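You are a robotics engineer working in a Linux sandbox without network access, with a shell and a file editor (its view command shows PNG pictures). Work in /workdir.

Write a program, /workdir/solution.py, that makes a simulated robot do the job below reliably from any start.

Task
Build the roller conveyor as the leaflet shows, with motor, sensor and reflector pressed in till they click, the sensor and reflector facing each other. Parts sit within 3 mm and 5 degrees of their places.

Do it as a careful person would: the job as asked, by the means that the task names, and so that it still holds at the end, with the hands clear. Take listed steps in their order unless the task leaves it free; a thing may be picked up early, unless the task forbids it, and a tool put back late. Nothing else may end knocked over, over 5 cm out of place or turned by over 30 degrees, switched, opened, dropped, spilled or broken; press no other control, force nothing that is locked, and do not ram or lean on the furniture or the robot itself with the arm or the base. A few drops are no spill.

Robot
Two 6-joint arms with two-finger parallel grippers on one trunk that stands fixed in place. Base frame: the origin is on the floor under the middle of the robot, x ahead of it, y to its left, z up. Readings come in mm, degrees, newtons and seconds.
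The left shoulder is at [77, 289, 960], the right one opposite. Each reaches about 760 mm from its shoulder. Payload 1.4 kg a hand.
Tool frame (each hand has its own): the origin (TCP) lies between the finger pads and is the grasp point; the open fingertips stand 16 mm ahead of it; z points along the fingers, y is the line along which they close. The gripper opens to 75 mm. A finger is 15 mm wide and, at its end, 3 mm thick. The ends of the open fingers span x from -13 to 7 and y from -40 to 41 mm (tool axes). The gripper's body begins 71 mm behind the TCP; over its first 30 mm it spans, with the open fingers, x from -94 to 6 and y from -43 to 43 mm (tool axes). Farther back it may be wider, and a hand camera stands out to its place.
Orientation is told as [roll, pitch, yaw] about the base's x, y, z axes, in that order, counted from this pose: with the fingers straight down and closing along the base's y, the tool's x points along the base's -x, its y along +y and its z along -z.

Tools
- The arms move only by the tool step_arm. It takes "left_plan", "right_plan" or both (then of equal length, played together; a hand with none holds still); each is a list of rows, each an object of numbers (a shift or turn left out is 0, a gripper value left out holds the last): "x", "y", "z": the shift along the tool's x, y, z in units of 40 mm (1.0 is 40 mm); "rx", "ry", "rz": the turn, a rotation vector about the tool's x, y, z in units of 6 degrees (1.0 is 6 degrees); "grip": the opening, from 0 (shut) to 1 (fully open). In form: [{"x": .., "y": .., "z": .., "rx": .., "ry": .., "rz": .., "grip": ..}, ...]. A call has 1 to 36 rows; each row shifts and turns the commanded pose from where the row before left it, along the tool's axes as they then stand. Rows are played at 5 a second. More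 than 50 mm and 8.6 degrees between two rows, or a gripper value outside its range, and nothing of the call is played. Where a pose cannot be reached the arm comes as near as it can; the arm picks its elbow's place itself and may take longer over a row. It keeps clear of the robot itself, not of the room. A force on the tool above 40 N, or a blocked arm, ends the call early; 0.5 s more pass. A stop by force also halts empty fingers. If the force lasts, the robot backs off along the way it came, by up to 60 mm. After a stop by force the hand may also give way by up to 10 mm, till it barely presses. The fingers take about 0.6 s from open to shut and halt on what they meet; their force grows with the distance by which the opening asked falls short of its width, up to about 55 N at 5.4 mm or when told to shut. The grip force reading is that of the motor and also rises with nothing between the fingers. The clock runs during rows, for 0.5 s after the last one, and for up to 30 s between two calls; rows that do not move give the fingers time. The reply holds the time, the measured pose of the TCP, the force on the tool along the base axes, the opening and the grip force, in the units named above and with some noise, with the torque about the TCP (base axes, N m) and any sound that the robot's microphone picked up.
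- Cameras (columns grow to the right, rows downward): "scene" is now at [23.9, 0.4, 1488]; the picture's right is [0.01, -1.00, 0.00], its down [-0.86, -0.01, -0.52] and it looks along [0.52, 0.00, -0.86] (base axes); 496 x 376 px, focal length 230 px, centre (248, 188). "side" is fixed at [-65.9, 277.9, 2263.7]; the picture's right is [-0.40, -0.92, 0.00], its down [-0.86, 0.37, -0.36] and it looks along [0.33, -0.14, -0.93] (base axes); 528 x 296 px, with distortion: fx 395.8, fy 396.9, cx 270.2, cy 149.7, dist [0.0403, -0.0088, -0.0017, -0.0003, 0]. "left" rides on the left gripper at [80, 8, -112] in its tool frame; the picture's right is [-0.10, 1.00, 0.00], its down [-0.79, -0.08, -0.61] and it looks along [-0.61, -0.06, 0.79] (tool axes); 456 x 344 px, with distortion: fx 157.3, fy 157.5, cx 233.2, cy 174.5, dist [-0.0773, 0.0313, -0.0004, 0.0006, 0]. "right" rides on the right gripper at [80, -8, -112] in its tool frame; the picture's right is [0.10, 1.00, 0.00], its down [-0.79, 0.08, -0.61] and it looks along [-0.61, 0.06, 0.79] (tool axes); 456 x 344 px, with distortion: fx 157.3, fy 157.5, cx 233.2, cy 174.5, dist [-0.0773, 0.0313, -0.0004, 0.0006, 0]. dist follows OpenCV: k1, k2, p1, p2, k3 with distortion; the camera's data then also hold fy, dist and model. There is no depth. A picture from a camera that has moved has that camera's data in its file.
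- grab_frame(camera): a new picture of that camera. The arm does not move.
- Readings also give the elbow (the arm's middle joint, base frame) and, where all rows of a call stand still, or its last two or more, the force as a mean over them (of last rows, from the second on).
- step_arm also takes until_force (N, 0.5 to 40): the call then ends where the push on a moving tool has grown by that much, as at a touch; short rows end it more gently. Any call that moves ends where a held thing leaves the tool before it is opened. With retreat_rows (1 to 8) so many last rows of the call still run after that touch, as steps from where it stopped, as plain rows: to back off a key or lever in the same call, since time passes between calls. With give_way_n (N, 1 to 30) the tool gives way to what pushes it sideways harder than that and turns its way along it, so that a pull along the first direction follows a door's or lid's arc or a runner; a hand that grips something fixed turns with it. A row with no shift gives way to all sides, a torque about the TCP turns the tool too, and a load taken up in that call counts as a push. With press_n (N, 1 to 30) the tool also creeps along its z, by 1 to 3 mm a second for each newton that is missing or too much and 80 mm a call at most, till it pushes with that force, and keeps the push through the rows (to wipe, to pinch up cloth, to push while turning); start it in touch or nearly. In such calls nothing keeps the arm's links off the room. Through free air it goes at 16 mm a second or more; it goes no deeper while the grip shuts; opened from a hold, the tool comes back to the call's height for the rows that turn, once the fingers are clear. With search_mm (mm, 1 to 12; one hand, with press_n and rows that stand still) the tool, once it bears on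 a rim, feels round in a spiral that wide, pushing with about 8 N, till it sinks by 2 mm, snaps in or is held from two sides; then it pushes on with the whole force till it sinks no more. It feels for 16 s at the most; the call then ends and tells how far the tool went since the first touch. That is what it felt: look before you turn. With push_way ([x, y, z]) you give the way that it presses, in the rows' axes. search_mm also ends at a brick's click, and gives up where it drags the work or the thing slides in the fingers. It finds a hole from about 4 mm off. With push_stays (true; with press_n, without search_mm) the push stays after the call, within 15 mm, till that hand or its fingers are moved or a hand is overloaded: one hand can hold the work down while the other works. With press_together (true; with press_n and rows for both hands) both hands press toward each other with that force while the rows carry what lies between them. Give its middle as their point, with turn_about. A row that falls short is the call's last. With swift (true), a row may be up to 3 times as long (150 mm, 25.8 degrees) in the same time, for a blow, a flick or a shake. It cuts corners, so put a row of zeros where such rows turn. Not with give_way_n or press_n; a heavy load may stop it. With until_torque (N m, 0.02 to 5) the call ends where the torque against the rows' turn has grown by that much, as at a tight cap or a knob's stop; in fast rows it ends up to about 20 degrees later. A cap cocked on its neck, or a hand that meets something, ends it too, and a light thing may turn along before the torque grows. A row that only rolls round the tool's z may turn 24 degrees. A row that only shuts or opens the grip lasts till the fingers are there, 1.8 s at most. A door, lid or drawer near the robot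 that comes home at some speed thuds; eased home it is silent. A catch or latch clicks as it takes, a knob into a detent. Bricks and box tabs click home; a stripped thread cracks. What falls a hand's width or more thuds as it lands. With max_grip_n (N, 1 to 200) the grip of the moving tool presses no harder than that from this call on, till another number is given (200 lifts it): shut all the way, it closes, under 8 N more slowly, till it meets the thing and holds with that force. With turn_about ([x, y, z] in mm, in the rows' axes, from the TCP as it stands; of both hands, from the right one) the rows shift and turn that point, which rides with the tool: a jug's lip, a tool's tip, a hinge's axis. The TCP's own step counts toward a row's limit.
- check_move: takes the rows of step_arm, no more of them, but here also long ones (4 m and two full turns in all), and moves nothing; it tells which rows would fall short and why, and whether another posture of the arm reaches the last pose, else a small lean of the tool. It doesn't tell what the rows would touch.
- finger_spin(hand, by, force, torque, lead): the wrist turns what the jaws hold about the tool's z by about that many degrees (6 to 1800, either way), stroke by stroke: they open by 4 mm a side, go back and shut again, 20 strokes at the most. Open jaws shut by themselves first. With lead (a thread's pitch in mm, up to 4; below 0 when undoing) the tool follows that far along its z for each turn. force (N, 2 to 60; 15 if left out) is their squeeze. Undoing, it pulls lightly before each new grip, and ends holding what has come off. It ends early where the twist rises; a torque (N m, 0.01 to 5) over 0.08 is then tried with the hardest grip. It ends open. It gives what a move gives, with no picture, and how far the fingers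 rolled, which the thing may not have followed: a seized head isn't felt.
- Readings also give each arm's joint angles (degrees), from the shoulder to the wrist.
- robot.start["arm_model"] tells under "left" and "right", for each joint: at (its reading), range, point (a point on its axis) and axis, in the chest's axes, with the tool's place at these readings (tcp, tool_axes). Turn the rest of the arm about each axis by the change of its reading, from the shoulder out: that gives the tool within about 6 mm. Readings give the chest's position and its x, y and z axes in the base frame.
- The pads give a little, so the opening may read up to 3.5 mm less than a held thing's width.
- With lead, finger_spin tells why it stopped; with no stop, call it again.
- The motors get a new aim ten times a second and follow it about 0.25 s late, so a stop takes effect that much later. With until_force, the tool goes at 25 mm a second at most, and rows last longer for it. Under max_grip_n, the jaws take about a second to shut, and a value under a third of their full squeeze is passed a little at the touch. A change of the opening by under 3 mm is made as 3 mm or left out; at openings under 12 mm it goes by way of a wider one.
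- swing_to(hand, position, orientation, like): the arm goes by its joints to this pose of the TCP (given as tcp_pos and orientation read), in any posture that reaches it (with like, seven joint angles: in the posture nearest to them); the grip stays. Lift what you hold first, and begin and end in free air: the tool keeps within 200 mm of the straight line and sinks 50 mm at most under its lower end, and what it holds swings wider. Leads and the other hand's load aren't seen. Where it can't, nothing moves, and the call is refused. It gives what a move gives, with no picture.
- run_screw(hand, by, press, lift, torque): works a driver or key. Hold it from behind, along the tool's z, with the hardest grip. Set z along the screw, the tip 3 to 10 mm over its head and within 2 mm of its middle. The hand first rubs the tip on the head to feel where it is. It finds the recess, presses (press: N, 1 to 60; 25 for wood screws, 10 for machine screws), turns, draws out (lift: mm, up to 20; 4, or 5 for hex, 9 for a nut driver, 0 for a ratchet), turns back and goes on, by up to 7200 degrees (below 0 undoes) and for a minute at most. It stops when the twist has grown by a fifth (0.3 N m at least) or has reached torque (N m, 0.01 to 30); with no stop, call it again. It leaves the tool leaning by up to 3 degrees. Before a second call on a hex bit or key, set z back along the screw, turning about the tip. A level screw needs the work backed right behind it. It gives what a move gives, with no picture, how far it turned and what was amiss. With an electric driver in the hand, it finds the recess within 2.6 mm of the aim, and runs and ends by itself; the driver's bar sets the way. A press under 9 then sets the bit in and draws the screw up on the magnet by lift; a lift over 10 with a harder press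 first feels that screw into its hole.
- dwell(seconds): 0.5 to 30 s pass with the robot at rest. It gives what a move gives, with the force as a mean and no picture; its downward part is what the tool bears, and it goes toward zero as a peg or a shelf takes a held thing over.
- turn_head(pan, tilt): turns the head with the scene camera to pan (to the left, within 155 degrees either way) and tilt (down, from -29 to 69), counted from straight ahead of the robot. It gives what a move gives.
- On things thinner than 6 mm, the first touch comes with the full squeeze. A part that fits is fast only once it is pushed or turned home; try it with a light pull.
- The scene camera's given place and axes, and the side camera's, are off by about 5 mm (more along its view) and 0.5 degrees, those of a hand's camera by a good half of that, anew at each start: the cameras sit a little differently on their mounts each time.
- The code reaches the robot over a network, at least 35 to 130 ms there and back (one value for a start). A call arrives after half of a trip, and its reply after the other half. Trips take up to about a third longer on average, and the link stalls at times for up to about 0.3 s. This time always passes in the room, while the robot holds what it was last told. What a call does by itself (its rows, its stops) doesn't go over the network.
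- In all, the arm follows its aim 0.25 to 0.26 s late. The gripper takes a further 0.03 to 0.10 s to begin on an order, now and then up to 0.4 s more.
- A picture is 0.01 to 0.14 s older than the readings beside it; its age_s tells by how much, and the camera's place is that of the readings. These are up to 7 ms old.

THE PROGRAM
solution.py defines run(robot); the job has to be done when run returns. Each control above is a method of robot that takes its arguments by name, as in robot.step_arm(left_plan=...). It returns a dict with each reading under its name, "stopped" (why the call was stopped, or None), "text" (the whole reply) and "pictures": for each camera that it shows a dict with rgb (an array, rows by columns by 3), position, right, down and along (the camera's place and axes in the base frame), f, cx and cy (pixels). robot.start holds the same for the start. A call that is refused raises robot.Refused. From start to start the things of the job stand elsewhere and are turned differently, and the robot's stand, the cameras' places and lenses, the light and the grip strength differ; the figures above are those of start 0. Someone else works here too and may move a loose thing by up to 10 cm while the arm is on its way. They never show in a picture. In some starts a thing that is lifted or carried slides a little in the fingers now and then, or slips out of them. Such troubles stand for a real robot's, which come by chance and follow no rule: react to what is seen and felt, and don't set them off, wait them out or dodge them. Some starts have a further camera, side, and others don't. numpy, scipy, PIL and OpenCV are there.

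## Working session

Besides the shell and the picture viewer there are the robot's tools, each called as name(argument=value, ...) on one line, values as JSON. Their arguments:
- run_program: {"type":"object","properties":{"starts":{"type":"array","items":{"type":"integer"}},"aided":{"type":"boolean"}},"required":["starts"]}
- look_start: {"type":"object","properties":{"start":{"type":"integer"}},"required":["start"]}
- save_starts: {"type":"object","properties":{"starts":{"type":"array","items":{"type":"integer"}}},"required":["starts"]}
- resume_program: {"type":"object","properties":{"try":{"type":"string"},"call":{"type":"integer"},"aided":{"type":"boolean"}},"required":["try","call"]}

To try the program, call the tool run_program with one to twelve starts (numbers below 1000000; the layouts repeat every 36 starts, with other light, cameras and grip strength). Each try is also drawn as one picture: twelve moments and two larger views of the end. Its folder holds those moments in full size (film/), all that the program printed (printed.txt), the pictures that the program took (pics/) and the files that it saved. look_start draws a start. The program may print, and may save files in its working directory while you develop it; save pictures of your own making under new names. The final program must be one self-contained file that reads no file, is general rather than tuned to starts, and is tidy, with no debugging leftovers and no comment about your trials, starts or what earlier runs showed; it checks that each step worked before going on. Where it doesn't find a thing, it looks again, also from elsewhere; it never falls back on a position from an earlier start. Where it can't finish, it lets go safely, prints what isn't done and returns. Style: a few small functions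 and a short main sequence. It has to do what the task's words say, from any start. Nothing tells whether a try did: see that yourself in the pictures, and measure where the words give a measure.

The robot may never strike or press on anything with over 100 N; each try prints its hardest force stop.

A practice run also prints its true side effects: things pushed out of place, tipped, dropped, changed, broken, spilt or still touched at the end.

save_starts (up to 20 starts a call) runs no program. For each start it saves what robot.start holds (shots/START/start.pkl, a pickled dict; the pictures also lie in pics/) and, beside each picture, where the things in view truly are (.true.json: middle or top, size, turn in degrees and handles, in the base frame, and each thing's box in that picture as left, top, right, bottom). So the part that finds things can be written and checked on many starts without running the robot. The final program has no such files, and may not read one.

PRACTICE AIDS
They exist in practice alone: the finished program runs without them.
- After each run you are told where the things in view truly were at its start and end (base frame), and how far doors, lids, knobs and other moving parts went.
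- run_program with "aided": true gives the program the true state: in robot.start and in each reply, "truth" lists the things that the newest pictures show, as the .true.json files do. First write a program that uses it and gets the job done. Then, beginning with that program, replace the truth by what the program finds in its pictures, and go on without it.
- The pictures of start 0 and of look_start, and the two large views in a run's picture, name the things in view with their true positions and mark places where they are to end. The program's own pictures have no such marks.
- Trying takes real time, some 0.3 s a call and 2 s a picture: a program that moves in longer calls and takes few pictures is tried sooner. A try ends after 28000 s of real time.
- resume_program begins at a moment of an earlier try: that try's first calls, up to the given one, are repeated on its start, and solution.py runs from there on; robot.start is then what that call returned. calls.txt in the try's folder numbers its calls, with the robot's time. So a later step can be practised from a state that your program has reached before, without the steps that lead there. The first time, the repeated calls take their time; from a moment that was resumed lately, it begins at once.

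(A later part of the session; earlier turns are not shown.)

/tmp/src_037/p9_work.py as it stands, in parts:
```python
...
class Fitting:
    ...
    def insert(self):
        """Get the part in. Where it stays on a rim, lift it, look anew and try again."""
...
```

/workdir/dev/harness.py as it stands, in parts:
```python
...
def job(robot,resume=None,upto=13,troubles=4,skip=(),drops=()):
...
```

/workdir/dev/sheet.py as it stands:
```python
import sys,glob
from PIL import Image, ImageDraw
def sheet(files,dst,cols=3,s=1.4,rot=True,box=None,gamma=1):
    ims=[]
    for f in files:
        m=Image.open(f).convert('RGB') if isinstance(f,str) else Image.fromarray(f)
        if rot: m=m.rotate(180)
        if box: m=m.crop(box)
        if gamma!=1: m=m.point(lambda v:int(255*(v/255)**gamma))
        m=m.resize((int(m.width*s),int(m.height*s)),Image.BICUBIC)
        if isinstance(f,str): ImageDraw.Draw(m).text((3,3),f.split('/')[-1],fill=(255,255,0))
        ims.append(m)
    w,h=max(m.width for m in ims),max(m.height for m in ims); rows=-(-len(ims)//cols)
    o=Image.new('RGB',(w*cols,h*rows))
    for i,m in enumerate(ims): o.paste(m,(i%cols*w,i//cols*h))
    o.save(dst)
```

run_program(starts=[151,155,156,157,158,159,160,161,162,163,164,165])

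```text
start 151: the program ran to its end; ended at 1969 s after 1006 calls; force stops 0; side effects: none; picture: runs/037_start151/film.png
truly, at the start (base frame, mm): conveyor bed middle [468.0, 194.0, 752.0], turned -2.0 degrees; side frame middle [499.0, 461.0, 775.0], turned -89.0 degrees; guide rail middle [412.0, 429.0, 748.0], turned 88.0 degrees; side frame middle [694.0, 501.0, 775.0], turned -176.0 degrees; guide rail middle [306.0, 535.0, 748.0], turned 100.0 degrees; drive roller middle [329.0, -168.0, 751.0], turned -4.0 degrees; steel roller middle [279.0, -96.0, 751.0], turned -7.0 degrees; steel roller middle [639.0, -360.0, 751.0], turned 25.0 degrees; steel roller middle [530.0, -338.0, 751.0], turned -139.0 degrees; steel roller middle [668.0, -237.0, 751.0], turned -161.0 degrees; end stop middle [544.0, -228.0, 770.0], turned -104.0 degrees; gear motor middle [351.0, 20.0, 754.0], turned 142.0 degrees; light sensor middle [575.0, -79.0, 800.0], turned -112.0 degrees; reflector middle [550.0, -139.0, 800.0], turned -112.0 degrees; roller cradle middle [415.0, -145.0, 746.0], turned -90.0 degrees
truly, at the end (base frame, mm): conveyor bed middle [454.0, 198.0, 752.0], turned 2.0 degrees; side frame middle [452.0, 256.0, 786.0], turned -178.0 degrees; guide rail middle [456.0, 152.0, 817.0], turned 2.0 degrees; side frame middle [456.0, 141.0, 786.0], turned 2.0 degrees; guide rail middle [453.0, 245.0, 817.0], turned 2.0 degrees; drive roller middle [374.0, 196.0, 796.0], turned 2.0 degrees; steel roller middle [414.0, 198.0, 796.0], turned 2.0 degrees; steel roller middle [494.0, 201.0, 796.0], turned 2.0 degrees; steel roller middle [454.0, 198.0, 796.0], turned 2.0 degrees; steel roller middle [533.0, 203.0, 796.0], turned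 2.0 degrees; end stop middle [560.0, 202.0, 807.0], turned -178.0 degrees; gear motor middle [373.0, 204.0, 768.0], turned 2.0 degrees; light sensor middle [496.0, 113.0, 803.0], turned 3.0 degrees; reflector middle [491.0, 288.0, 803.0], turned 2.0 degrees
trying again: the steel roller is not where it was
the conveyor is built

start 155: the program ran to its end; ended at 1720 s after 952 calls; force stops 0; side effects: none; picture: runs/037_start155/film.png
truly, at the start (base frame, mm): conveyor bed middle [432.0, 131.0, 752.0], turned -175.0 degrees; side frame middle [443.0, 404.0, 775.0], turned -90.0 degrees; guide rail middle [312.0, 452.0, 748.0], turned 87.0 degrees; side frame middle [631.0, 379.0, 775.0], turned 146.0 degrees; guide rail middle [356.0, 389.0, 748.0], turned -91.0 degrees; drive roller middle [348.0, -280.0, 759.0], turned -95.0 degrees; steel roller middle [502.0, -59.0, 751.0], turned -12.0 degrees; steel roller middle [446.0, -174.0, 751.0], turned 175.0 degrees; steel roller middle [330.0, -457.0, 751.0], turned 36.0 degrees; steel roller middle [387.0, -33.0, 751.0], turned -69.0 degrees; end stop middle [460.0, -397.0, 770.0], turned -113.0 degrees; gear motor middle [239.0, -211.0, 754.0], turned -76.0 degrees; light sensor middle [531.0, -219.0, 800.0], turned -87.0 degrees; reflector middle [533.0, -284.0, 800.0], turned -87.0 degrees; roller cradle middle [352.0, -235.0, 746.0], turned -95.0 degrees; post stand middle [532.0, -252.0, 749.0], turned -87.0 degrees
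truly, at the end (base frame, mm): conveyor bed middle [432.0, 131.0, 752.0], turned -175.0 degrees; side frame middle [437.0, 74.0, 786.0], turned 5.0 degrees; guide rail middle [436.0, 86.0, 817.0], turned 5.0 degrees; side frame middle [427.0, 189.0, 786.0], turned -175.0 degrees; guide rail middle [428.0, 178.0, 817.0], turned -175.0 degrees; drive roller middle [512.0, 137.0, 796.0], turned 5.0 degrees; steel roller middle [352.0, 125.0, 796.0], turned 5.0 degrees; steel roller middle [432.0, 130.0, 796.0], turned -175.0 degrees; steel roller middle [392.0, 127.0, 796.0], turned -175.0 degrees; steel roller middle [472.0, 136.0, 796.0], turned -175.0 degrees; end stop middle [326.0, 121.0, 807.0], turned 5.0 degrees; gear motor middle [513.0, 130.0, 768.0], turned -175.0 degrees; light sensor middle [385.0, 215.0, 803.0], turned -175.0 degrees; reflector middle [400.0, 40.0, 803.0], turned -176.0 degrees; roller cradle middle [352.0, -235.0, 746.0], turned -95.0 degrees
the conveyor is built

start 156: the program ran to its end; ended at 1720 s after 999 calls; force stops 0; side effects: none; picture: runs/037_start156/film.png
truly, at the start (base frame, mm): conveyor bed middle [489.0, 67.0, 752.0], turned -85.0 degrees; side frame middle [501.0, 405.0, 775.0], turned -87.0 degrees; guide rail middle [302.0, 343.0, 748.0], turned 108.0 degrees; side frame middle [631.0, 415.0, 775.0], turned -92.0 degrees; guide rail middle [407.0, 393.0, 748.0], turned -79.0 degrees; drive roller middle [632.0, -390.0, 751.0], turned -80.0 degrees; steel roller middle [325.0, -120.0, 751.0], turned -12.0 degrees; steel roller middle [449.0, -145.0, 759.0], turned -97.0 degrees; steel roller middle [444.0, -188.0, 759.0], turned -97.0 degrees; steel roller middle [356.0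, -449.0, 751.0], turned 29.0 degrees; end stop middle [477.0, -387.0, 770.0], turned -106.0 degrees; gear motor middle [669.0, -264.0, 754.0], turned -179.0 degrees; light sensor middle [553.0, -159.0, 800.0], turned -74.0 degrees; reflector middle [571.0, -221.0, 800.0], turned -74.0 degrees; roller cradle middle [438.0, -231.0, 746.0], turned -97.0 degrees; conveyor leaflet middle [739.0, 59.0, 873.0], turned -90.0 degrees
truly, at the end (base frame, mm): conveyor bed middle [489.0, 67.0, 752.0], turned -85.0 degrees; side frame middle [546.0, 71.0, 786.0], turned 95.0 degrees; guide rail middle [443.0, 62.0, 817.0], turned 95.0 degrees; side frame middle [431.0, 62.0, 786.0], turned -85.0 degrees; guide rail middle [535.0, 70.0, 817.0], turned 94.0 degrees; drive roller middle [482.0, 146.0, 796.0], turned -85.0 degrees; steel roller middle [485.0, 106.0, 796.0], turned 95.0 degrees; steel roller middle [494.0, -13.0, 796.0], turned -85.0 degrees; steel roller middle [491.0, 27.0, 796.0], turned -85.0 degrees; steel roller middle [488.0, 66.0, 796.0], turned -85.0 degrees; end stop middle [499.0, -40.0, 807.0], turned -85.0 degrees; gear motor middle [491.0, 147.0, 768.0], turned -86.0 degrees; light sensor middle [405.0, 20.0, 803.0], turned -86.0 degrees; reflector middle [580.0, 34.0, 803.0], turned -86.0 degrees
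the conveyor is built

start 157: the program ran to its end; ended at 2175 s after 1186 calls; force stops 0; side effects: none; picture: runs/037_start157/film.png
truly, at the start (base frame, mm): conveyor bed middle [274.0, 180.0, 752.0], turned -93.0 degrees; side frame middle [390.0, 471.0, 775.0], turned -86.0 degrees; guide rail middle [284.0, 453.0, 748.0], turned 72.0 degrees; side frame middle [596.0, 495.0, 775.0], turned -170.0 degrees; guide rail middle [211.0, 534.0, 748.0], turned 94.0 degrees; drive roller middle [221.0, -46.0, 751.0], turned 163.0 degrees; steel roller middle [634.0, -211.0, 751.0], turned -103.0 degrees; steel roller middle [322.0, -346.0, 751.0], turned 60.0 degrees; steel roller middle [504.0, 22.0, 751.0], turned 47.0 degrees; steel roller middle [628.0, -127.0, 751.0], turned 76.0 degrees; end stop middle [496.0, -281.0, 770.0], turned -113.0 degrees; gear motor middle [480.0, 130.0, 754.0], turned -53.0 degrees; light sensor middle [466.0, -112.0, 800.0], turned -99.0 degrees; reflector middle [455.0, -176.0, 800.0], turned -99.0 degrees; roller cradle middle [315.0, -145.0, 746.0], turned -90.0 degrees; conveyor leaflet middle [670.0, 151.0, 873.0], turned -92.0 degrees
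truly, at the end (base frame, mm): conveyor bed middle [274.0, 180.0, 752.0], turned -93.0 degrees; side frame middle [332.0, 177.0, 786.0], turned 87.0 degrees; guide rail middle [227.0, 182.0, 817.0], turned -93.0 degrees; side frame middle [216.0, 183.0, 786.0], turned -93.0 degrees; guide rail middle [320.0, 177.0, 817.0], turned -92.0 degrees; drive roller middle [277.0, 260.0, 796.0], turned 87.0 degrees; steel roller middle [274.0, 139.0, 796.0], turned -93.0 degrees; steel roller middle [277.0, 220.0, 796.0], turned 87.0 degrees; steel roller middle [273.0, 180.0, 796.0], turned 87.0 degrees; steel roller middle [272.0, 99.0, 796.0], turned 87.0 degrees; end stop middle [267.0, 74.0, 807.0], turned -94.0 degrees; gear motor middle [286.0, 259.0, 768.0], turned -93.0 degrees; light sensor middle [185.0, 144.0, 803.0], turned -93.0 degrees; reflector middle [360.0, 136.0, 803.0], turned -93.0 degrees
trying again: the steel roller is not where it was
trying again: the steel roller is not where it was
trying again: the steel roller is not where it was
the conveyor is built

start 158: the program ran to its end; ended at 1843 s after 1047 calls; force stops 0; side effects: none; picture: runs/037_start158/film.png
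truly, at the start (base frame, mm): conveyor bed middle [515.0, 98.0, 752.0], turned -92.0 degrees; side frame middle [455.0, 451.0, 775.0], turned -108.0 degrees; guide rail middle [359.0, 254.0, 748.0], turned -91.0 degrees; side frame middle [725.0, 411.0, 775.0], turned -17.0 degrees; guide rail middle [296.0, 242.0, 748.0], turned 84.0 degrees; drive roller middle [292.0, -74.0, 751.0], turned 158.0 degrees; steel roller middle [396.0, -413.0, 751.0], turned -56.0 degrees; steel roller middle [327.0, 57.0, 751.0], turned -13.0 degrees; steel roller middle [420.0, -146.0, 759.0], turned -79.0 degrees; steel roller middle [312.0, -194.0, 751.0], turned 24.0 degrees; end stop middle [608.0, -381.0, 770.0], turned -77.0 degrees; gear motor middle [726.0, -323.0, 754.0], turned -48.0 degrees; light sensor middle [546.0, -202.0, 800.0], turned -90.0 degrees; reflector middle [546.0, -267.0, 800.0], turned -90.0 degrees; roller cradle middle [428.0, -188.0, 746.0], turned -79.0 degrees; post stand middle [546.0, -234.0, 749.0], turned -90.0 degrees
truly, at the end (base frame, mm): conveyor bed middle [515.0, 98.0, 752.0], turned -92.0 degrees; side frame middle [572.0, 97.0, 786.0], turned 89.0 degrees; guide rail middle [560.0, 97.0, 817.0], turned -92.0 degrees; side frame middle [457.0, 99.0, 786.0], turned -92.0 degrees; guide rail middle [468.0, 99.0, 817.0], turned 89.0 degrees; drive roller middle [515.0, 178.0, 796.0], turned -91.0 degrees; steel roller middle [514.0, 138.0, 796.0], turned -91.0 degrees; steel roller middle [512.0, 58.0, 796.0], turned -91.0 degrees; steel roller middle [511.0, 18.0, 796.0], turned -91.0 degrees; steel roller middle [513.0, 98.0, 796.0], turned 89.0 degrees; end stop middle [513.0, -8.0, 807.0], turned -91.0 degrees; gear motor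 middle [525.0, 178.0, 768.0], turned -92.0 degrees; light sensor middle [426.0, 61.0, 803.0], turned -92.0 degrees; reflector middle [601.0, 56.0, 803.0], turned -91.0 degrees
the conveyor is built

start 159: the program ran to its end; ended at 1839 s after 969 calls; force stops 0; side effects: none; picture: runs/037_start159/film.png
truly, at the start (base frame, mm): conveyor bed middle [494.0, -32.0, 752.0], turned 98.0 degrees; side frame middle [467.0, 320.0, 775.0], turned -78.0 degrees; guide rail middle [393.0, 330.0, 748.0], turned 97.0 degrees; side frame middle [663.0, 314.0, 775.0], turned -149.0 degrees; guide rail middle [298.0, 150.0, 748.0], turned 80.0 degrees; drive roller middle [674.0, -469.0, 751.0], turned -14.0 degrees; steel roller middle [398.0, -414.0, 759.0], turned -99.0 degrees; steel roller middle [425.0, -240.0, 759.0], turned -99.0 degrees; steel roller middle [334.0, -518.0, 751.0], turned 10.0 degrees; steel roller middle [310.0, -248.0, 751.0], turned -162.0 degrees; end stop middle [570.0, -406.0, 770.0], turned -117.0 degrees; gear motor middle [517.0, -579.0, 754.0], turned 36.0 degrees; light sensor middle [553.0, -238.0, 800.0], turned -88.0 degrees; reflector middle [554.0, -303.0, 800.0], turned -88.0 degrees; roller cradle middle [412.0, -326.0, 746.0], turned -99.0 degrees
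truly, at the end (base frame, mm): conveyor bed middle [495.0, -32.0, 752.0], turned 98.0 degrees; side frame middle [437.0, -40.0, 786.0], turned -82.0 degrees; guide rail middle [539.0, -25.0, 817.0], turned 98.0 degrees; side frame middle [551.0, -23.0, 786.0], turned 98.0 degrees; guide rail middle [449.0, -39.0, 817.0], turned 98.0 degrees; drive roller middle [505.0, -111.0, 796.0], turned 98.0 degrees; steel roller middle [487.0, 7.0, 796.0], turned -82.0 degrees; steel roller middle [481.0, 47.0, 796.0], turned -82.0 degrees; steel roller middle [499.0, -71.0, 796.0], turned 99.0 degrees; steel roller middle [493.0, -32.0, 796.0], turned -82.0 degrees; end stop middle [480.0, 73.0, 807.0], turned 98.0 degrees; gear motor middle [498.0, -112.0, 768.0], turned 98.0 degrees; light sensor middle [575.0, 21.0, 803.0], turned 98.0 degrees; reflector middle [402.0, -5.0, 803.0], turned 98.0 degrees; roller cradle middle [411.0, -328.0, 746.0], turned -99.0 degrees
trying again: the drive roller does not show in the fingers
trying again: the guide rail is not where it was
the conveyor is built

start 160: the program ran to its end; ended at 1652 s after 883 calls; force stops 0; side effects: none; picture: runs/037_start160/film.png
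truly, at the start (base frame, mm): conveyor bed middle [385.0, 33.0, 752.0], turned 178.0 degrees; side frame middle [444.0, 334.0, 775.0], turned -88.0 degrees; guide rail middle [263.0, 292.0, 748.0], turned -91.0 degrees; side frame middle [625.0, 334.0, 775.0], turned 1.0 degrees; guide rail middle [349.0, 361.0, 748.0], turned -105.0 degrees; drive roller middle [702.0, -272.0, 751.0], turned -110.0 degrees; steel roller middle [241.0, -194.0, 751.0], turned -19.0 degrees; steel roller middle [479.0, -150.0, 751.0], turned 164.0 degrees; steel roller middle [419.0, -517.0, 751.0], turned -40.0 degrees; steel roller middle [368.0, -296.0, 759.0], turned -89.0 degrees; end stop middle [629.0, -410.0, 770.0], turned -126.0 degrees; gear motor middle [356.0, -142.0, 754.0], turned -157.0 degrees; light sensor middle [489.0, -278.0, 800.0], turned -88.0 degrees; reflector middle [491.0, -343.0, 800.0], turned -88.0 degrees; roller cradle middle [368.0, -294.0, 746.0], turned -89.0 degrees; post stand middle [489.0, -310.0, 749.0], turned -88.0 degrees
truly, at the end (base frame, mm): conveyor bed middle [385.0, 33.0, 752.0], turned 178.0 degrees; side frame middle [383.0, -25.0, 786.0], turned -2.0 degrees; guide rail middle [388.0, 80.0, 817.0], turned -2.0 degrees; side frame middle [388.0, 91.0, 786.0], turned 178.0 degrees; guide rail middle [383.0, -14.0, 817.0], turned 178.0 degrees; drive roller middle [465.0, 29.0, 796.0], turned -2.0 degrees; steel roller middle [425.0, 32.0, 796.0], turned -3.0 degrees; steel roller middle [385.0, 32.0, 796.0], turned 177.0 degrees; steel roller middle [345.0, 33.0, 796.0], turned -3.0 degrees; steel roller middle [305.0, 34.0, 796.0], turned -3.0 degrees; end stop middle [279.0, 37.0, 807.0], turned -3.0 degrees; gear motor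 middle [465.0, 21.0, 768.0], turned 178.0 degrees; light sensor middle [349.0, 122.0, 803.0], turned 177.0 degrees; reflector middle [342.0, -54.0, 803.0], turned 178.0 degrees; roller cradle middle [368.0, -295.0, 746.0], turned -89.0 degrees; post stand middle [488.0, -310.0, 749.0], turned -89.0 degrees
the conveyor is built

start 161: the program ran to its end; ended at 2043 s after 1161 calls; force stops 0; side effects: none; picture: runs/037_start161/film.png
truly, at the start (base frame, mm): conveyor bed middle [454.0, 113.0, 752.0], turned -167.0 degrees; side frame middle [520.0, 423.0, 775.0], turned -86.0 degrees; guide rail middle [362.0, 455.0, 748.0], turned -96.0 degrees; side frame middle [607.0, 412.0, 775.0], turned -83.0 degrees; guide rail middle [449.0, 422.0, 748.0], turned -97.0 degrees; drive roller middle [296.0, -162.0, 751.0], turned -24.0 degrees; steel roller middle [405.0, -248.0, 759.0], turned -93.0 degrees; steel roller middle [415.0, -72.0, 759.0], turned -93.0 degrees; steel roller middle [708.0, -277.0, 751.0], turned -171.0 degrees; steel roller middle [427.0, -472.0, 751.0], turned 5.0 degrees; end stop middle [575.0, -364.0, 770.0], turned -95.0 degrees; gear motor middle [585.0, -107.0, 754.0], turned -81.0 degrees; light sensor middle [516.0, -81.0, 800.0], turned -89.0 degrees; reflector middle [517.0, -146.0, 800.0], turned -89.0 degrees; roller cradle middle [410.0, -158.0, 746.0], turned -93.0 degrees; post stand middle [516.0, -113.0, 749.0], turned -89.0 degrees
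truly, at the end (base frame, mm): conveyor bed middle [454.0, 113.0, 752.0], turned -167.0 degrees; side frame middle [467.0, 57.0, 786.0], turned 13.0 degrees; guide rail middle [444.0, 159.0, 817.0], turned -167.0 degrees; side frame middle [441.0, 170.0, 786.0], turned -167.0 degrees; guide rail middle [465.0, 68.0, 817.0], turned -167.0 degrees; drive roller middle [532.0, 131.0, 796.0], turned 13.0 degrees; steel roller middle [455.0, 112.0, 796.0], turned 13.0 degrees; steel roller middle [416.0, 103.0, 796.0], turned -166.0 degrees; steel roller middle [376.0, 94.0, 796.0], turned 13.0 degrees; steel roller middle [493.0, 121.0, 796.0], turned -167.0 degrees; end stop middle [351.0, 88.0, 807.0], turned 13.0 degrees; gear motor middle [534.0, 123.0, 768.0], turned -167.0 degrees; light sensor middle [396.0, 190.0, 803.0], turned -169.0 degrees; reflector middle [434.0, 19.0, 803.0], turned -167.0 degrees
trying again: the left arm was held up
trying again: the right arm does not reach
the conveyor is built

start 162: the program ran to its end; ended at 1622 s after 935 calls; force stops 0; side effects: none; picture: runs/037_start162/film.png
truly, at the start (base frame, mm): conveyor bed middle [446.0, 79.0, 752.0], turned -89.0 degrees; side frame middle [424.0, 410.0, 775.0], turned -91.0 degrees; guide rail middle [268.0, 258.0, 748.0], turned 75.0 degrees; side frame middle [672.0, 385.0, 775.0], turned 27.0 degrees; guide rail middle [356.0, 398.0, 748.0], turned 104.0 degrees; drive roller middle [249.0, -69.0, 751.0], turned 162.0 degrees; steel roller middle [525.0, -458.0, 751.0], turned -109.0 degrees; steel roller middle [703.0, -248.0, 751.0], turned 156.0 degrees; steel roller middle [265.0, -175.0, 751.0], turned -68.0 degrees; steel roller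 middle [365.0, -246.0, 759.0], turned -90.0 degrees; end stop middle [479.0, -342.0, 770.0], turned -76.0 degrees; gear motor middle [444.0, -130.0, 754.0], turned 95.0 degrees; light sensor middle [512.0, -182.0, 800.0], turned -88.0 degrees; reflector middle [513.0, -247.0, 800.0], turned -88.0 degrees; roller cradle middle [365.0, -245.0, 746.0], turned -90.0 degrees; post stand middle [512.0, -214.0, 749.0], turned -88.0 degrees
truly, at the end (base frame, mm): conveyor bed middle [446.0, 79.0, 752.0], turned -89.0 degrees; side frame middle [503.0, 79.0, 786.0], turned 91.0 degrees; guide rail middle [492.0, 79.0, 817.0], turned -89.0 degrees; side frame middle [388.0, 78.0, 786.0], turned -89.0 degrees; guide rail middle [399.0, 77.0, 817.0], turned -89.0 degrees; drive roller middle [445.0, 159.0, 796.0], turned -89.0 degrees; steel roller middle [444.0, 118.0, 796.0], turned -89.0 degrees; steel roller middle [448.0, -2.0, 796.0], turned 90.0 degrees; steel roller middle [445.0, 79.0, 796.0], turned -89.0 degrees; steel roller middle [446.0, 39.0, 796.0], turned -89.0 degrees; end stop middle [446.0, -28.0, 807.0], turned -89.0 degrees; gear motor middle [453.0, 159.0, 768.0], turned -89.0 degrees; light sensor middle [359.0, 38.0, 803.0], turned -89.0 degrees; reflector middle [534.0, 40.0, 803.0], turned -89.0 degrees; roller cradle middle [365.0, -246.0, 746.0], turned -90.0 degrees
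the conveyor is built

start 163: the program ran to its end; ended at 2206 s after 1030 calls; force stops 0; side effects: none; picture: runs/037_start163/film.png
truly, at the start (base frame, mm): conveyor bed middle [458.0, 191.0, 752.0], turned -95.0 degrees; side frame middle [398.0, 564.0, 775.0], turned 90.0 degrees; guide rail middle [274.0, 476.0, 748.0], turned -91.0 degrees; side frame middle [605.0, 588.0, 775.0], turned 22.0 degrees; guide rail middle [423.0, 392.0, 748.0], turned -178.0 degrees; drive roller middle [380.0, -137.0, 759.0], turned -87.0 degrees; steel roller middle [382.0, -181.0, 759.0], turned -87.0 degrees; steel roller middle [248.0, 275.0, 751.0], turned 178.0 degrees; steel roller middle [284.0, -4.0, 751.0], turned 148.0 degrees; steel roller middle [453.0, -322.0, 751.0], turned 169.0 degrees; end stop middle [590.0, -213.0, 770.0], turned -118.0 degrees; gear motor middle [602.0, -95.0, 754.0], turned 178.0 degrees; light sensor middle [483.0, -18.0, 800.0], turned -77.0 degrees; reflector middle [497.0, -81.0, 800.0], turned -77.0 degrees; roller cradle middle [378.0, -92.0, 746.0], turned -87.0 degrees; post stand middle [490.0, -50.0, 749.0], turned -77.0 degrees
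truly, at the end (base frame, mm): conveyor bed middle [460.0, 194.0, 752.0], turned -96.0 degrees; side frame middle [518.0, 188.0, 786.0], turned 84.0 degrees; guide rail middle [414.0, 200.0, 817.0], turned 84.0 degrees; side frame middle [403.0, 201.0, 786.0], turned -96.0 degrees; guide rail middle [506.0, 189.0, 817.0], turned 84.0 degrees; drive roller middle [468.0, 274.0, 796.0], turned -96.0 degrees; steel roller middle [454.0, 154.0, 796.0], turned -97.0 degrees; steel roller middle [463.0, 235.0, 796.0], turned -97.0 degrees; steel roller middle [451.0, 115.0, 796.0], turned 83.0 degrees; steel roller middle [459.0, 195.0, 796.0], turned 83.0 degrees; end stop middle [447.0, 89.0, 807.0], turned 83.0 degrees; gear motor middle [477.0, 273.0, 768.0], turned -96.0 degrees; light sensor middle [369.0, 164.0, 803.0], turned -95.0 degrees; reflector middle [543.0, 145.0, 803.0], turned -96.0 degrees
trying again: the motor is not where it was
trying again: the motor is not where it was
trying again: the motor lies another way round
trying again: the right arm was held up
the conveyor is built

start 164: the program ran to its end; ended at 2461 s after 838 calls; force stops 0; side effects: none; picture: runs/037_start164/film.png
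truly, at the start (base frame, mm): conveyor bed middle [394.0, 43.0, 752.0], turned -96.0 degrees; side frame middle [342.0, 381.0, 775.0], turned -94.0 degrees; guide rail middle [246.0, 332.0, 748.0], turned 97.0 degrees; side frame middle [413.0, 362.0, 775.0], turned -97.0 degrees; guide rail middle [568.0, 361.0, 748.0], turned 78.0 degrees; drive roller middle [204.0, -341.0, 751.0], turned 28.0 degrees; steel roller middle [280.0, -505.0, 751.0], turned -162.0 degrees; steel roller middle [363.0, -169.0, 759.0], turned -92.0 degrees; steel roller middle [361.0, -213.0, 759.0], turned -92.0 degrees; steel roller middle [227.0, -129.0, 751.0], turned 159.0 degrees; end stop middle [527.0, -412.0, 770.0], turned -61.0 degrees; gear motor middle [482.0, -312.0, 754.0], turned 170.0 degrees; light sensor middle [505.0, -166.0, 800.0], turned -101.0 degrees; reflector middle [492.0, -229.0, 800.0], turned -101.0 degrees; roller cradle middle [360.0, -255.0, 746.0], turned -92.0 degrees; post stand middle [498.0, -197.0, 749.0], turned -101.0 degrees
truly, at the end (base frame, mm): conveyor bed middle [394.0, 43.0, 752.0], turned -96.0 degrees; side frame middle [342.0, 381.0, 775.0], turned -94.0 degrees; guide rail middle [251.0, 499.0, 748.0], turned 59.0 degrees; side frame middle [413.0, 362.0, 775.0], turned -97.0 degrees; guide rail middle [568.0, 361.0, 748.0], turned 78.0 degrees; drive roller middle [204.0, -341.0, 751.0], turned 28.0 degrees; steel roller middle [280.0, -505.0, 751.0], turned -162.0 degrees; steel roller middle [363.0, -169.0, 759.0], turned -92.0 degrees; steel roller middle [361.0, -213.0, 759.0], turned -92.0 degrees; steel roller middle [227.0, -129.0, 751.0], turned 159.0 degrees; end stop middle [527.0, -412.0, 770.0], turned -61.0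 degrees; gear motor middle [179.0, 163.0, 757.0], turned -28.0 degrees; light sensor middle [505.0, -166.0, 800.0], turned -101.0 degrees; reflector middle [492.0, -229.0, 800.0], turned -101.0 degrees; roller cradle middle [360.0, -255.0, 746.0], turned -92.0 degrees
trying again: no motor is to be found
trying again: no motor is to be found
trying again: the left arm was held up
trying again: the right arm was held up
trying again: the right arm was held up
trying again: the right arm was held up
trying again: the right arm was held up
trying again: the right arm was held up
trying again: the right arm was held up
trying again: the right arm was held up
trying again: no motor is to be found
trying again: the left arm was held up
not finished: the motor is not in its place

start 165: the program ran to its end; ended at 1705 s after 901 calls; force stops 0; side effects: none; picture: runs/037_start165/film.png
truly, at the start (base frame, mm): conveyor bed middle [459.0, 127.0, 752.0], turned -169.0 degrees; side frame middle [543.0, 509.0, 775.0], turned 78.0 degrees; guide rail middle [337.0, 404.0, 748.0], turned 48.0 degrees; side frame middle [633.0, 548.0, 775.0], turned -100.0 degrees; guide rail middle [463.0, 383.0, 748.0], turned 96.0 degrees; drive roller middle [404.0, -433.0, 751.0], turned -178.0 degrees; steel roller middle [296.0, -151.0, 751.0], turned -12.0 degrees; steel roller middle [506.0, -111.0, 751.0], turned 178.0 degrees; steel roller middle [414.0, -142.0, 759.0], turned -94.0 degrees; steel roller middle [319.0, -378.0, 751.0], turned -140.0 degrees; end stop middle [655.0, -283.0, 770.0], turned -115.0 degrees; gear motor middle [669.0, -208.0, 754.0], turned -155.0 degrees; light sensor middle [581.0, -70.0, 800.0], turned -92.0 degrees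; reflector middle [578.0, -135.0, 800.0], turned -92.0 degrees; roller cradle middle [411.0, -184.0, 746.0], turned -94.0 degrees; post stand middle [579.0, -103.0, 749.0], turned -92.0 degrees
truly, at the end (base frame, mm): conveyor bed middle [459.0, 127.0, 752.0], turned -169.0 degrees; side frame middle [470.0, 70.0, 786.0], turned 11.0 degrees; guide rail middle [449.0, 173.0, 817.0], turned 11.0 degrees; side frame middle [447.0, 184.0, 786.0], turned -169.0 degrees; guide rail middle [468.0, 82.0, 817.0], turned 11.0 degrees; drive roller middle [537.0, 142.0, 796.0], turned -168.0 degrees; steel roller middle [498.0, 135.0, 796.0], turned 11.0 degrees; steel roller middle [420.0, 119.0, 796.0], turned -169.0 degrees; steel roller middle [380.0, 111.0, 796.0], turned 11.0 degrees; steel roller middle [459.0, 126.0, 796.0], turned 11.0 degrees; end stop middle [355.0, 105.0, 807.0], turned 12.0 degrees; gear motor middle [539.0, 134.0, 768.0], turned -169.0 degrees; light sensor middle [403.0, 205.0, 803.0], turned -169.0 degrees; reflector middle [437.0, 33.0, 803.0], turned -168.0 degrees
trying again: the drive roller is not where it was
the conveyor is built
```

```bash
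cd /workdir; ls runs/037_start164; cat runs/037_start164/printed.txt | head; head -c 600 runs/037_start164/calls.txt; ls runs/037_start164/pics | wc -l; ls runs/037_start164/pics | tail -3; cp solution.py /tmp/src_037/final_037.py; cp solution.py dev/final_037.py
```

```text
calls.txt
film
film.png
pics
printed.txt
solution.py
trying again: no motor is to be found
trying again: no motor is to be found
trying again: the left arm was held up
trying again: the right arm was held up
trying again: the right arm was held up
trying again: the right arm was held up
trying again: the right arm was held up
trying again: the right arm was held up
trying again: the right arm was held up
trying again: the right arm was held up
1 2.0 s swing_to
2 3.7 s swing_to
3 4.8 s turn_head
4 4.9 s grab_frame
5 19.1 s turn_head
6 19.2 s grab_frame
7 25.3 s turn_head
8 25.4 s grab_frame
9 33.5 s step_arm
10 34.4 s swing_to
11 34.5 s grab_frame
12 38.6 s step_arm
13 39.5 s swing_to
14 39.6 s grab_frame
15 45.8 s step_arm
16 46.6 s swing_to
17 46.7 s grab_frame
18 54.6 s step_arm
19 55.9 s step_arm
20 56.7 s swing_to
21 56.8 s grab_frame
22 64.8 s step_arm
23 66.4 s step_arm
24 67.2 s swing_to
25 67.3 s grab_frame
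26 73.1 s step_arm
27 74.0 s swing_to
28 74.1 s grab_frame
29 78.3 s step_arm
30 79.1 s swing_to
31 79.2 s grab_frame
3438
886_left.png
889_left.json
889_left.png
```

View /workdir/runs/037_start164/film.png

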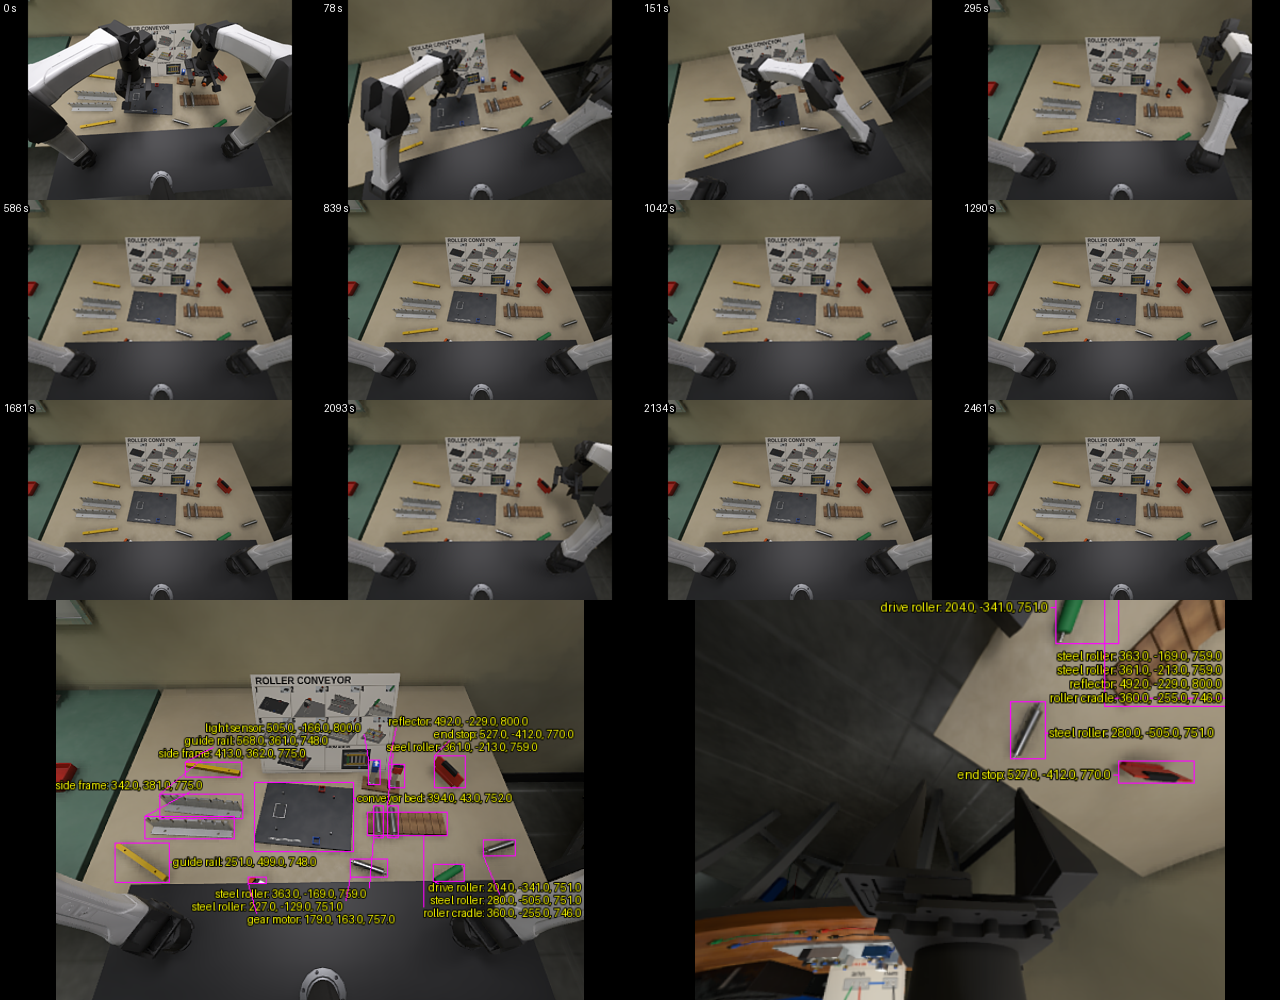

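```bash
cd /workdir; awk '$2>290 && $2<640 && ($4=="grab_frame"||$4=="turn_head")' runs/037_start164/calls.txt | tr '\n' ';' ; echo; cat dev/pic.py; ls runs/037_start164/pics | head -12
```

```text
113 294.7 s grab_frame;116 303.0 s grab_frame;121 318.9 s grab_frame;124 327.3 s grab_frame;127 337.7 s grab_frame;130 350.0 s grab_frame;135 365.0 s grab_frame;138 375.1 s grab_frame;143 390.2 s grab_frame;146 400.2 s grab_frame;150 414.9 s grab_frame;155 429.6 s grab_frame;158 439.2 s grab_frame;163 456.3 s grab_frame;165 466.6 s grab_frame;169 488.2 s grab_frame;171 490.9 s grab_frame;173 493.0 s grab_frame;176 497.1 s grab_frame;179 518.1 s grab_frame;192 547.4 s grab_frame;195 556.7 s turn_head;196 556.8 s grab_frame;199 565.4 s grab_frame;202 572.4 s grab_frame;205 579.8 s grab_frame;210 591.5 s grab_frame;213 598.9 s grab_frame;218 610.1 s grab_frame;221 621.3 s grab_frame;226 634.0 s grab_frame;
import sys,glob,re,numpy as np
from PIL import Image
from sheet import sheet
def pic(run,call):
    d=f'/workdir/runs/{run}'; calls=[int(l.split()[0]) for l in open(d+'/calls.txt') if 'grab_frame' in l]
    fs=sorted((f for f in glob.glob(d+'/pics/*.png') if not f.split('/')[-1].startswith('000')),key=lambda f:int(f.split('/')[-1].split('_')[0]))
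    return fs[calls.index(call)]
if __name__=='__main__':
    ims=[]
    for a in sys.argv[3:]:
        run,c=a.split(':'); f=pic(run.replace('s','_start'),int(c)); im=np.array(Image.open(f).convert('RGB')); ims.append(im if 'scene' in f else np.ascontiguousarray(im[::-1,::-1]))
    sheet(ims,'/workdir/view/a.png',int(sys.argv[1]),float(sys.argv[2]),False)
000_left.json
000_left.png
000_right.json
000_right.png
000_scene.json
000_scene.png
000_side.json
000_side.png
004_scene.json
004_scene.png
007_scene.json
007_scene.png
```

```bash
cd /workdir/dev; python pic.py 3 1 037s164:169 037s164:176 037s164:179 037s164:192 037s164:196 037s164:199 037s164:202 037s164:205 037s164:210; sed -n 176,197p ../runs/037_start164/calls.txt | tr '\n' ';'
```

```text
176 497.1 s grab_frame;177 515.2 s step_arm;178 518.0 s step_arm;179 518.1 s grab_frame;180 520.2 s step_arm;181 521.8 s step_arm;182 523.4 s step_arm;183 525.0 s step_arm;184 526.2 s step_arm;185 527.4 s step_arm;186 529.4 s step_arm;187 537.7 s step_arm;188 538.5 s step_arm;189 539.3 s swing_to;190 546.5 s step_arm;191 547.3 s swing_to;192 547.4 s grab_frame;193 554.7 s step_arm;194 555.5 s swing_to;195 556.7 s turn_head;196 556.8 s grab_frame;197 564.5 s step_arm;
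```

View /workdir/view/a.png

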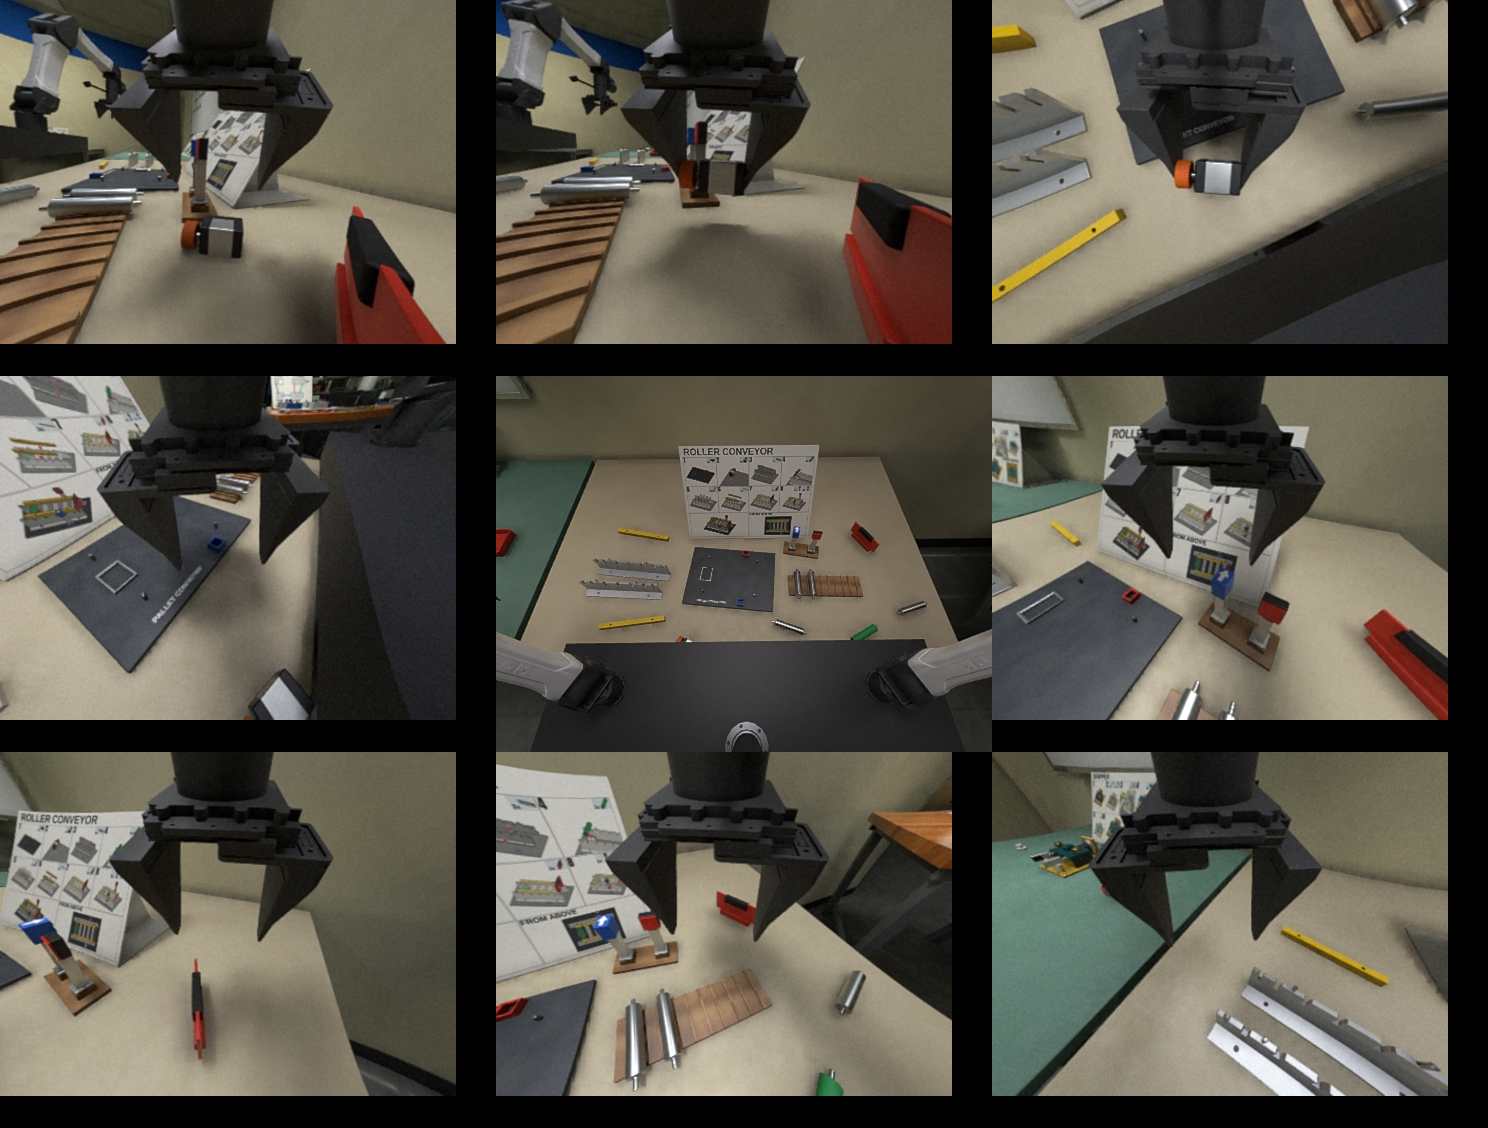

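```bash
cd /workdir/dev; cat > ck2.py <<'EOF'
"""stdin lines: start, then x y z yaw of: bed frame rail frame rail drive r r r r stop motor sensor reflector"""
import sys,numpy as np
S={'frame':[(0,57.5,786,180),(0,-57.5,786,0)],'rail':[(0,46,817,0),(0,-46,817,0)],'drive':[(-80,0,796,0)],'roller':[(x,0,796,0) for x in(-40,0,40,80)],'stop':[(106,0,807,0)],'motor':[(-80,8.5,768,0)],'sensor':[(40,-87.5,803,0)],'refl':[(40,88,803,0)]}
names='frame rail frame rail drive roller roller roller roller stop motor sensor refl'.split()
for l in sys.stdin:
    v=l.replace(',',' ').split(); 
    if not v: continue
    A=np.array(v[1:],float).reshape(-1,4); b=A[0]; assert len(A)==14,len(A)
    # the bed's turn is rounded to 1 degree: take the one within that which suits the parts best
    best=None
    for dy in np.linspace(-.5,.5,11):
        c,s=np.cos(np.radians(b[3]+dy)),np.sin(np.radians(b[3]+dy)); D=[];Y=[];used=set()
        for n,p in zip(names,A[1:]):
            d=p[:2]-b[:2]; q=np.array([c*d[0]+s*d[1],-s*d[0]+c*d[1],p[2]])
            k=min(S[n],key=lambda k:np.linalg.norm(q-k[:3])); used.add((n,k)); D.append(np.linalg.norm(q-k[:3]))
            m=180 if n in('rail','drive','roller','stop') else 360; Y.append(abs((p[3]-b[3]-k[3]+m/2)%m-m/2))
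        if best is None or sum(np.square(D))<best[0]: best=sum(np.square(D)),D,Y,len(used)
    _,D,Y,n=best
    print(v[0],'OK ' if max(D)<=3 and max(Y)<=5 and n==13 else 'BAD',f'max {max(D):.1f} mm ({names[int(np.argmax(D))]}) {max(Y):.0f} deg |',' '.join(f'{d:.1f}' for d in D))
EOF
python ck2.py <<'EOF'
151 454 198 752 2, 452 256 786 -178, 456 152 817 2, 456 141 786 2, 453 245 817 2, 374 196 796 2, 414 198 796 2, 494 201 796 2, 454 198 796 2, 533 203 796 2, 560 202 807 -178, 373 204 768 2, 496 113 803 3, 491 288 803 2
155 432 131 752 -175, 437 74 786 5, 436 86 817 5, 427 189 786 -175, 428 178 817 -175, 512 137 796 5, 352 125 796 5, 432 130 796 -175, 392 127 796 -175, 472 136 796 -175, 326 121 807 5, 513 130 768 -175, 385 215 803 -175, 400 40 803 -176
156 489 67 752 -85, 546 71 786 95, 443 62 817 95, 431 62 786 -85, 535 70 817 94, 482 146 796 -85, 485 106 796 95, 494 -13 796 -85, 491 27 796 -85, 488 66 796 -85, 499 -40 807 -85, 491 147 768 -86, 405 20 803 -86, 580 34 803 -86
157 274 180 752 -93, 332 177 786 87, 227 182 817 -93, 216 183 786 -93, 320 177 817 -92, 277 260 796 87, 274 139 796 -93, 277 220 796 87, 273 180 796 87, 272 99 796 87, 267 74 807 -94, 286 259 768 -93, 185 144 803 -93, 360 136 803 -93
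158 515 98 752 -92, 572 97 786 89, 560 97 817 -92, 457 99 786 -92, 468 99 817 89, 515 178 796 -91, 514 138 796 -91, 512 58 796 -91, 511 18 796 -91, 513 98 796 89, 513 -8 807 -91, 525 178 768 -92, 426 61 803 -92, 601 56 803 -91
159 495 -32 752 98, 437 -40 786 -82, 539 -25 817 98, 551 -23 786 98, 449 -39 817 98, 505 -111 796 98, 487 7 796 -82, 481 47 796 -82, 499 -71 796 99, 493 -32 796 -82, 480 73 807 98, 498 -112 768 98, 575 21 803 98, 402 -5 803 98
160 385 33 752 178, 383 -25 786 -2, 388 80 817 -2, 388 91 786 178, 383 -14 817 178, 465 29 796 -2, 425 32 796 -3, 385 32 796 177, 345 33 796 -3, 305 34 796 -3, 279 37 807 -3, 465 21 768 178, 349 122 803 177, 342 -54 803 178
161 454 113 752 -167, 467 57 786 13, 444 159 817 -167, 441 170 786 -167, 465 68 817 -167, 532 131 796 13, 455 112 796 13, 416 103 796 -166, 376 94 796 13, 493 121 796 -167, 351 88 807 13, 534 123 768 -167, 396 190 803 -169, 434 19 803 -167
162 446 79 752 -89, 503 79 786 91, 492 79 817 -89, 388 78 786 -89, 399 77 817 -89, 445 159 796 -89, 444 118 796 -89, 448 -2 796 90, 445 79 796 -89, 446 39 796 -89, 446 -28 807 -89, 453 159 768 -89, 359 38 803 -89, 534 40 803 -89
163 460 194 752 -96, 518 188 786 84, 414 200 817 84, 403 201 786 -96, 506 189 817 84, 468 274 796 -96, 454 154 796 -97, 463 235 796 -97, 451 115 796 83, 459 195 796 83, 447 89 807 83, 477 273 768 -96, 369 164 803 -95, 543 145 803 -96
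165 459 127 752 -169, 470 70 786 11, 449 173 817 11, 447 184 786 -169, 468 82 817 11, 537 142 796 -168, 498 135 796 11, 420 119 796 -169, 380 111 796 11, 459 126 796 11, 355 105 807 12, 539 134 768 -169, 403 205 803 -169, 437 33 803 -168
EOF
```

```text
151 OK  max 2.3 mm (roller) 1 deg | 0.5 0.3 0.5 1.2 0.9 1.5 1.5 0.0 2.3 0.1 0.9 1.5 0.6
155 OK  max 1.5 mm (roller) 1 deg | 0.3 0.8 0.7 1.2 1.0 1.0 1.0 0.5 1.5 0.9 0.8 0.6 0.2
156 OK  max 1.9 mm (stop) 1 deg | 0.8 1.2 0.8 0.8 0.9 1.1 1.6 1.3 1.4 1.9 0.4 0.1 0.3
157 OK  max 2.2 mm (roller) 1 deg | 0.6 1.1 0.6 0.8 0.8 2.2 1.1 1.0 2.1 2.0 0.6 0.3 0.1
158 OK  max 2.1 mm (drive) 1 deg | 0.7 1.0 0.7 1.0 2.1 2.0 2.0 1.9 2.0 0.8 0.6 0.8 1.0
159 OK  max 2.2 mm (roller) 1 deg | 1.2 1.5 1.0 0.5 1.8 2.2 2.2 2.0 2.0 0.7 0.6 0.8 0.4
160 OK  max 1.9 mm (roller) 1 deg | 0.5 1.7 1.0 1.1 1.1 0.5 1.0 1.5 1.9 0.1 0.7 0.8 0.6
161 OK  max 1.4 mm (roller) 2 deg | 0.1 1.2 1.0 0.7 0.1 1.4 1.4 1.0 1.0 1.2 0.3 1.0 1.1
162 OK  max 1.8 mm (roller) 1 deg | 0.9 0.6 0.6 1.8 0.0 1.8 1.4 1.0 0.5 1.6 0.5 0.1 0.5
163 OK  max 1.9 mm (roller) 1 deg | 1.0 0.9 0.6 0.3 1.0 1.6 1.9 0.5 1.4 1.2 0.6 0.4 0.6
165 OK  max 1.3 mm (rail) 1 deg | 0.7 1.3 0.9 0.1 0.9 0.2 0.2 0.6 1.0 1.1 0.5 0.5 0.2
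```

```bash
cd /workdir; sed -n 90,120p dev/harness.py; cat > solution.py <<'EOF'
import sys; sys.path.insert(0,'/workdir/dev')
def run(robot):
    from harness import job
    job(robot,upto=1,troubles=3)
EOF
grep -n "#dbg" src/p8_cell.py src/p7_find.py | cut -c1-200
```

```text
    def recover(c):
        count[0]+=1
        if count[0]>troubles: raise SystemError('too many troubles')
        rec(c)
    core.recover=recover
    mr=core.make_room
    def make_room(c,plan,take):
        if take.cost>28: pickle.dump((c,plan.part,R.truth),open(f'dump/{R.n:04d}_take.pkl','wb'))
        return mr(c,plan,take)
    core.make_room=make_room
    try:
        for i in range(first,upto):
            if i<0: get_to_know(cell); continue
            if i in skip: continue
            pickle.dump((cell,i,R.n),open(f'step{i}.pkl','wb')); core.note('STEP',i,STEPS[i].kind.name)
            count[0]=0; install(cell,STEPS[i])
        print('built',round(time.process_time()))
    except (Trouble,SystemError) as t: print('not finished:',i,t); return
    measure(cell,R)
src/p8_cell.py:84:                note('find', kind.name, demand, score, thing.middle, truth=thing)  #dbg
src/p8_cell.py:104:                note('spot', thing.middle, thing.kind.name, len(views))  #dbg
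src/p8_cell.py:119:        note('seek', kind.name, score, truth=thing, seek=(views, kind, spot, self))  #dbg
src/p8_cell.py:150:                note('spot', spot, None, len(fresh))  #dbg
src/p8_cell.py:189:            note('refresh', kind.name, shown, score, distance(kind, thing.pose, found.pose), truth=found)  #dbg
src/p8_cell.py:205:        note('follow', score, distance(BED, before, found.pose), truth=found)  #dbg
src/p7_find.py:240:    note('fallen', [f[1] for f in found])  #dbg
src/p7_find.py:248:    note('twins', [t[1] for t in twins], [marking_support(view, t[0], others) for t in twins], list(votes))  #dbg
```

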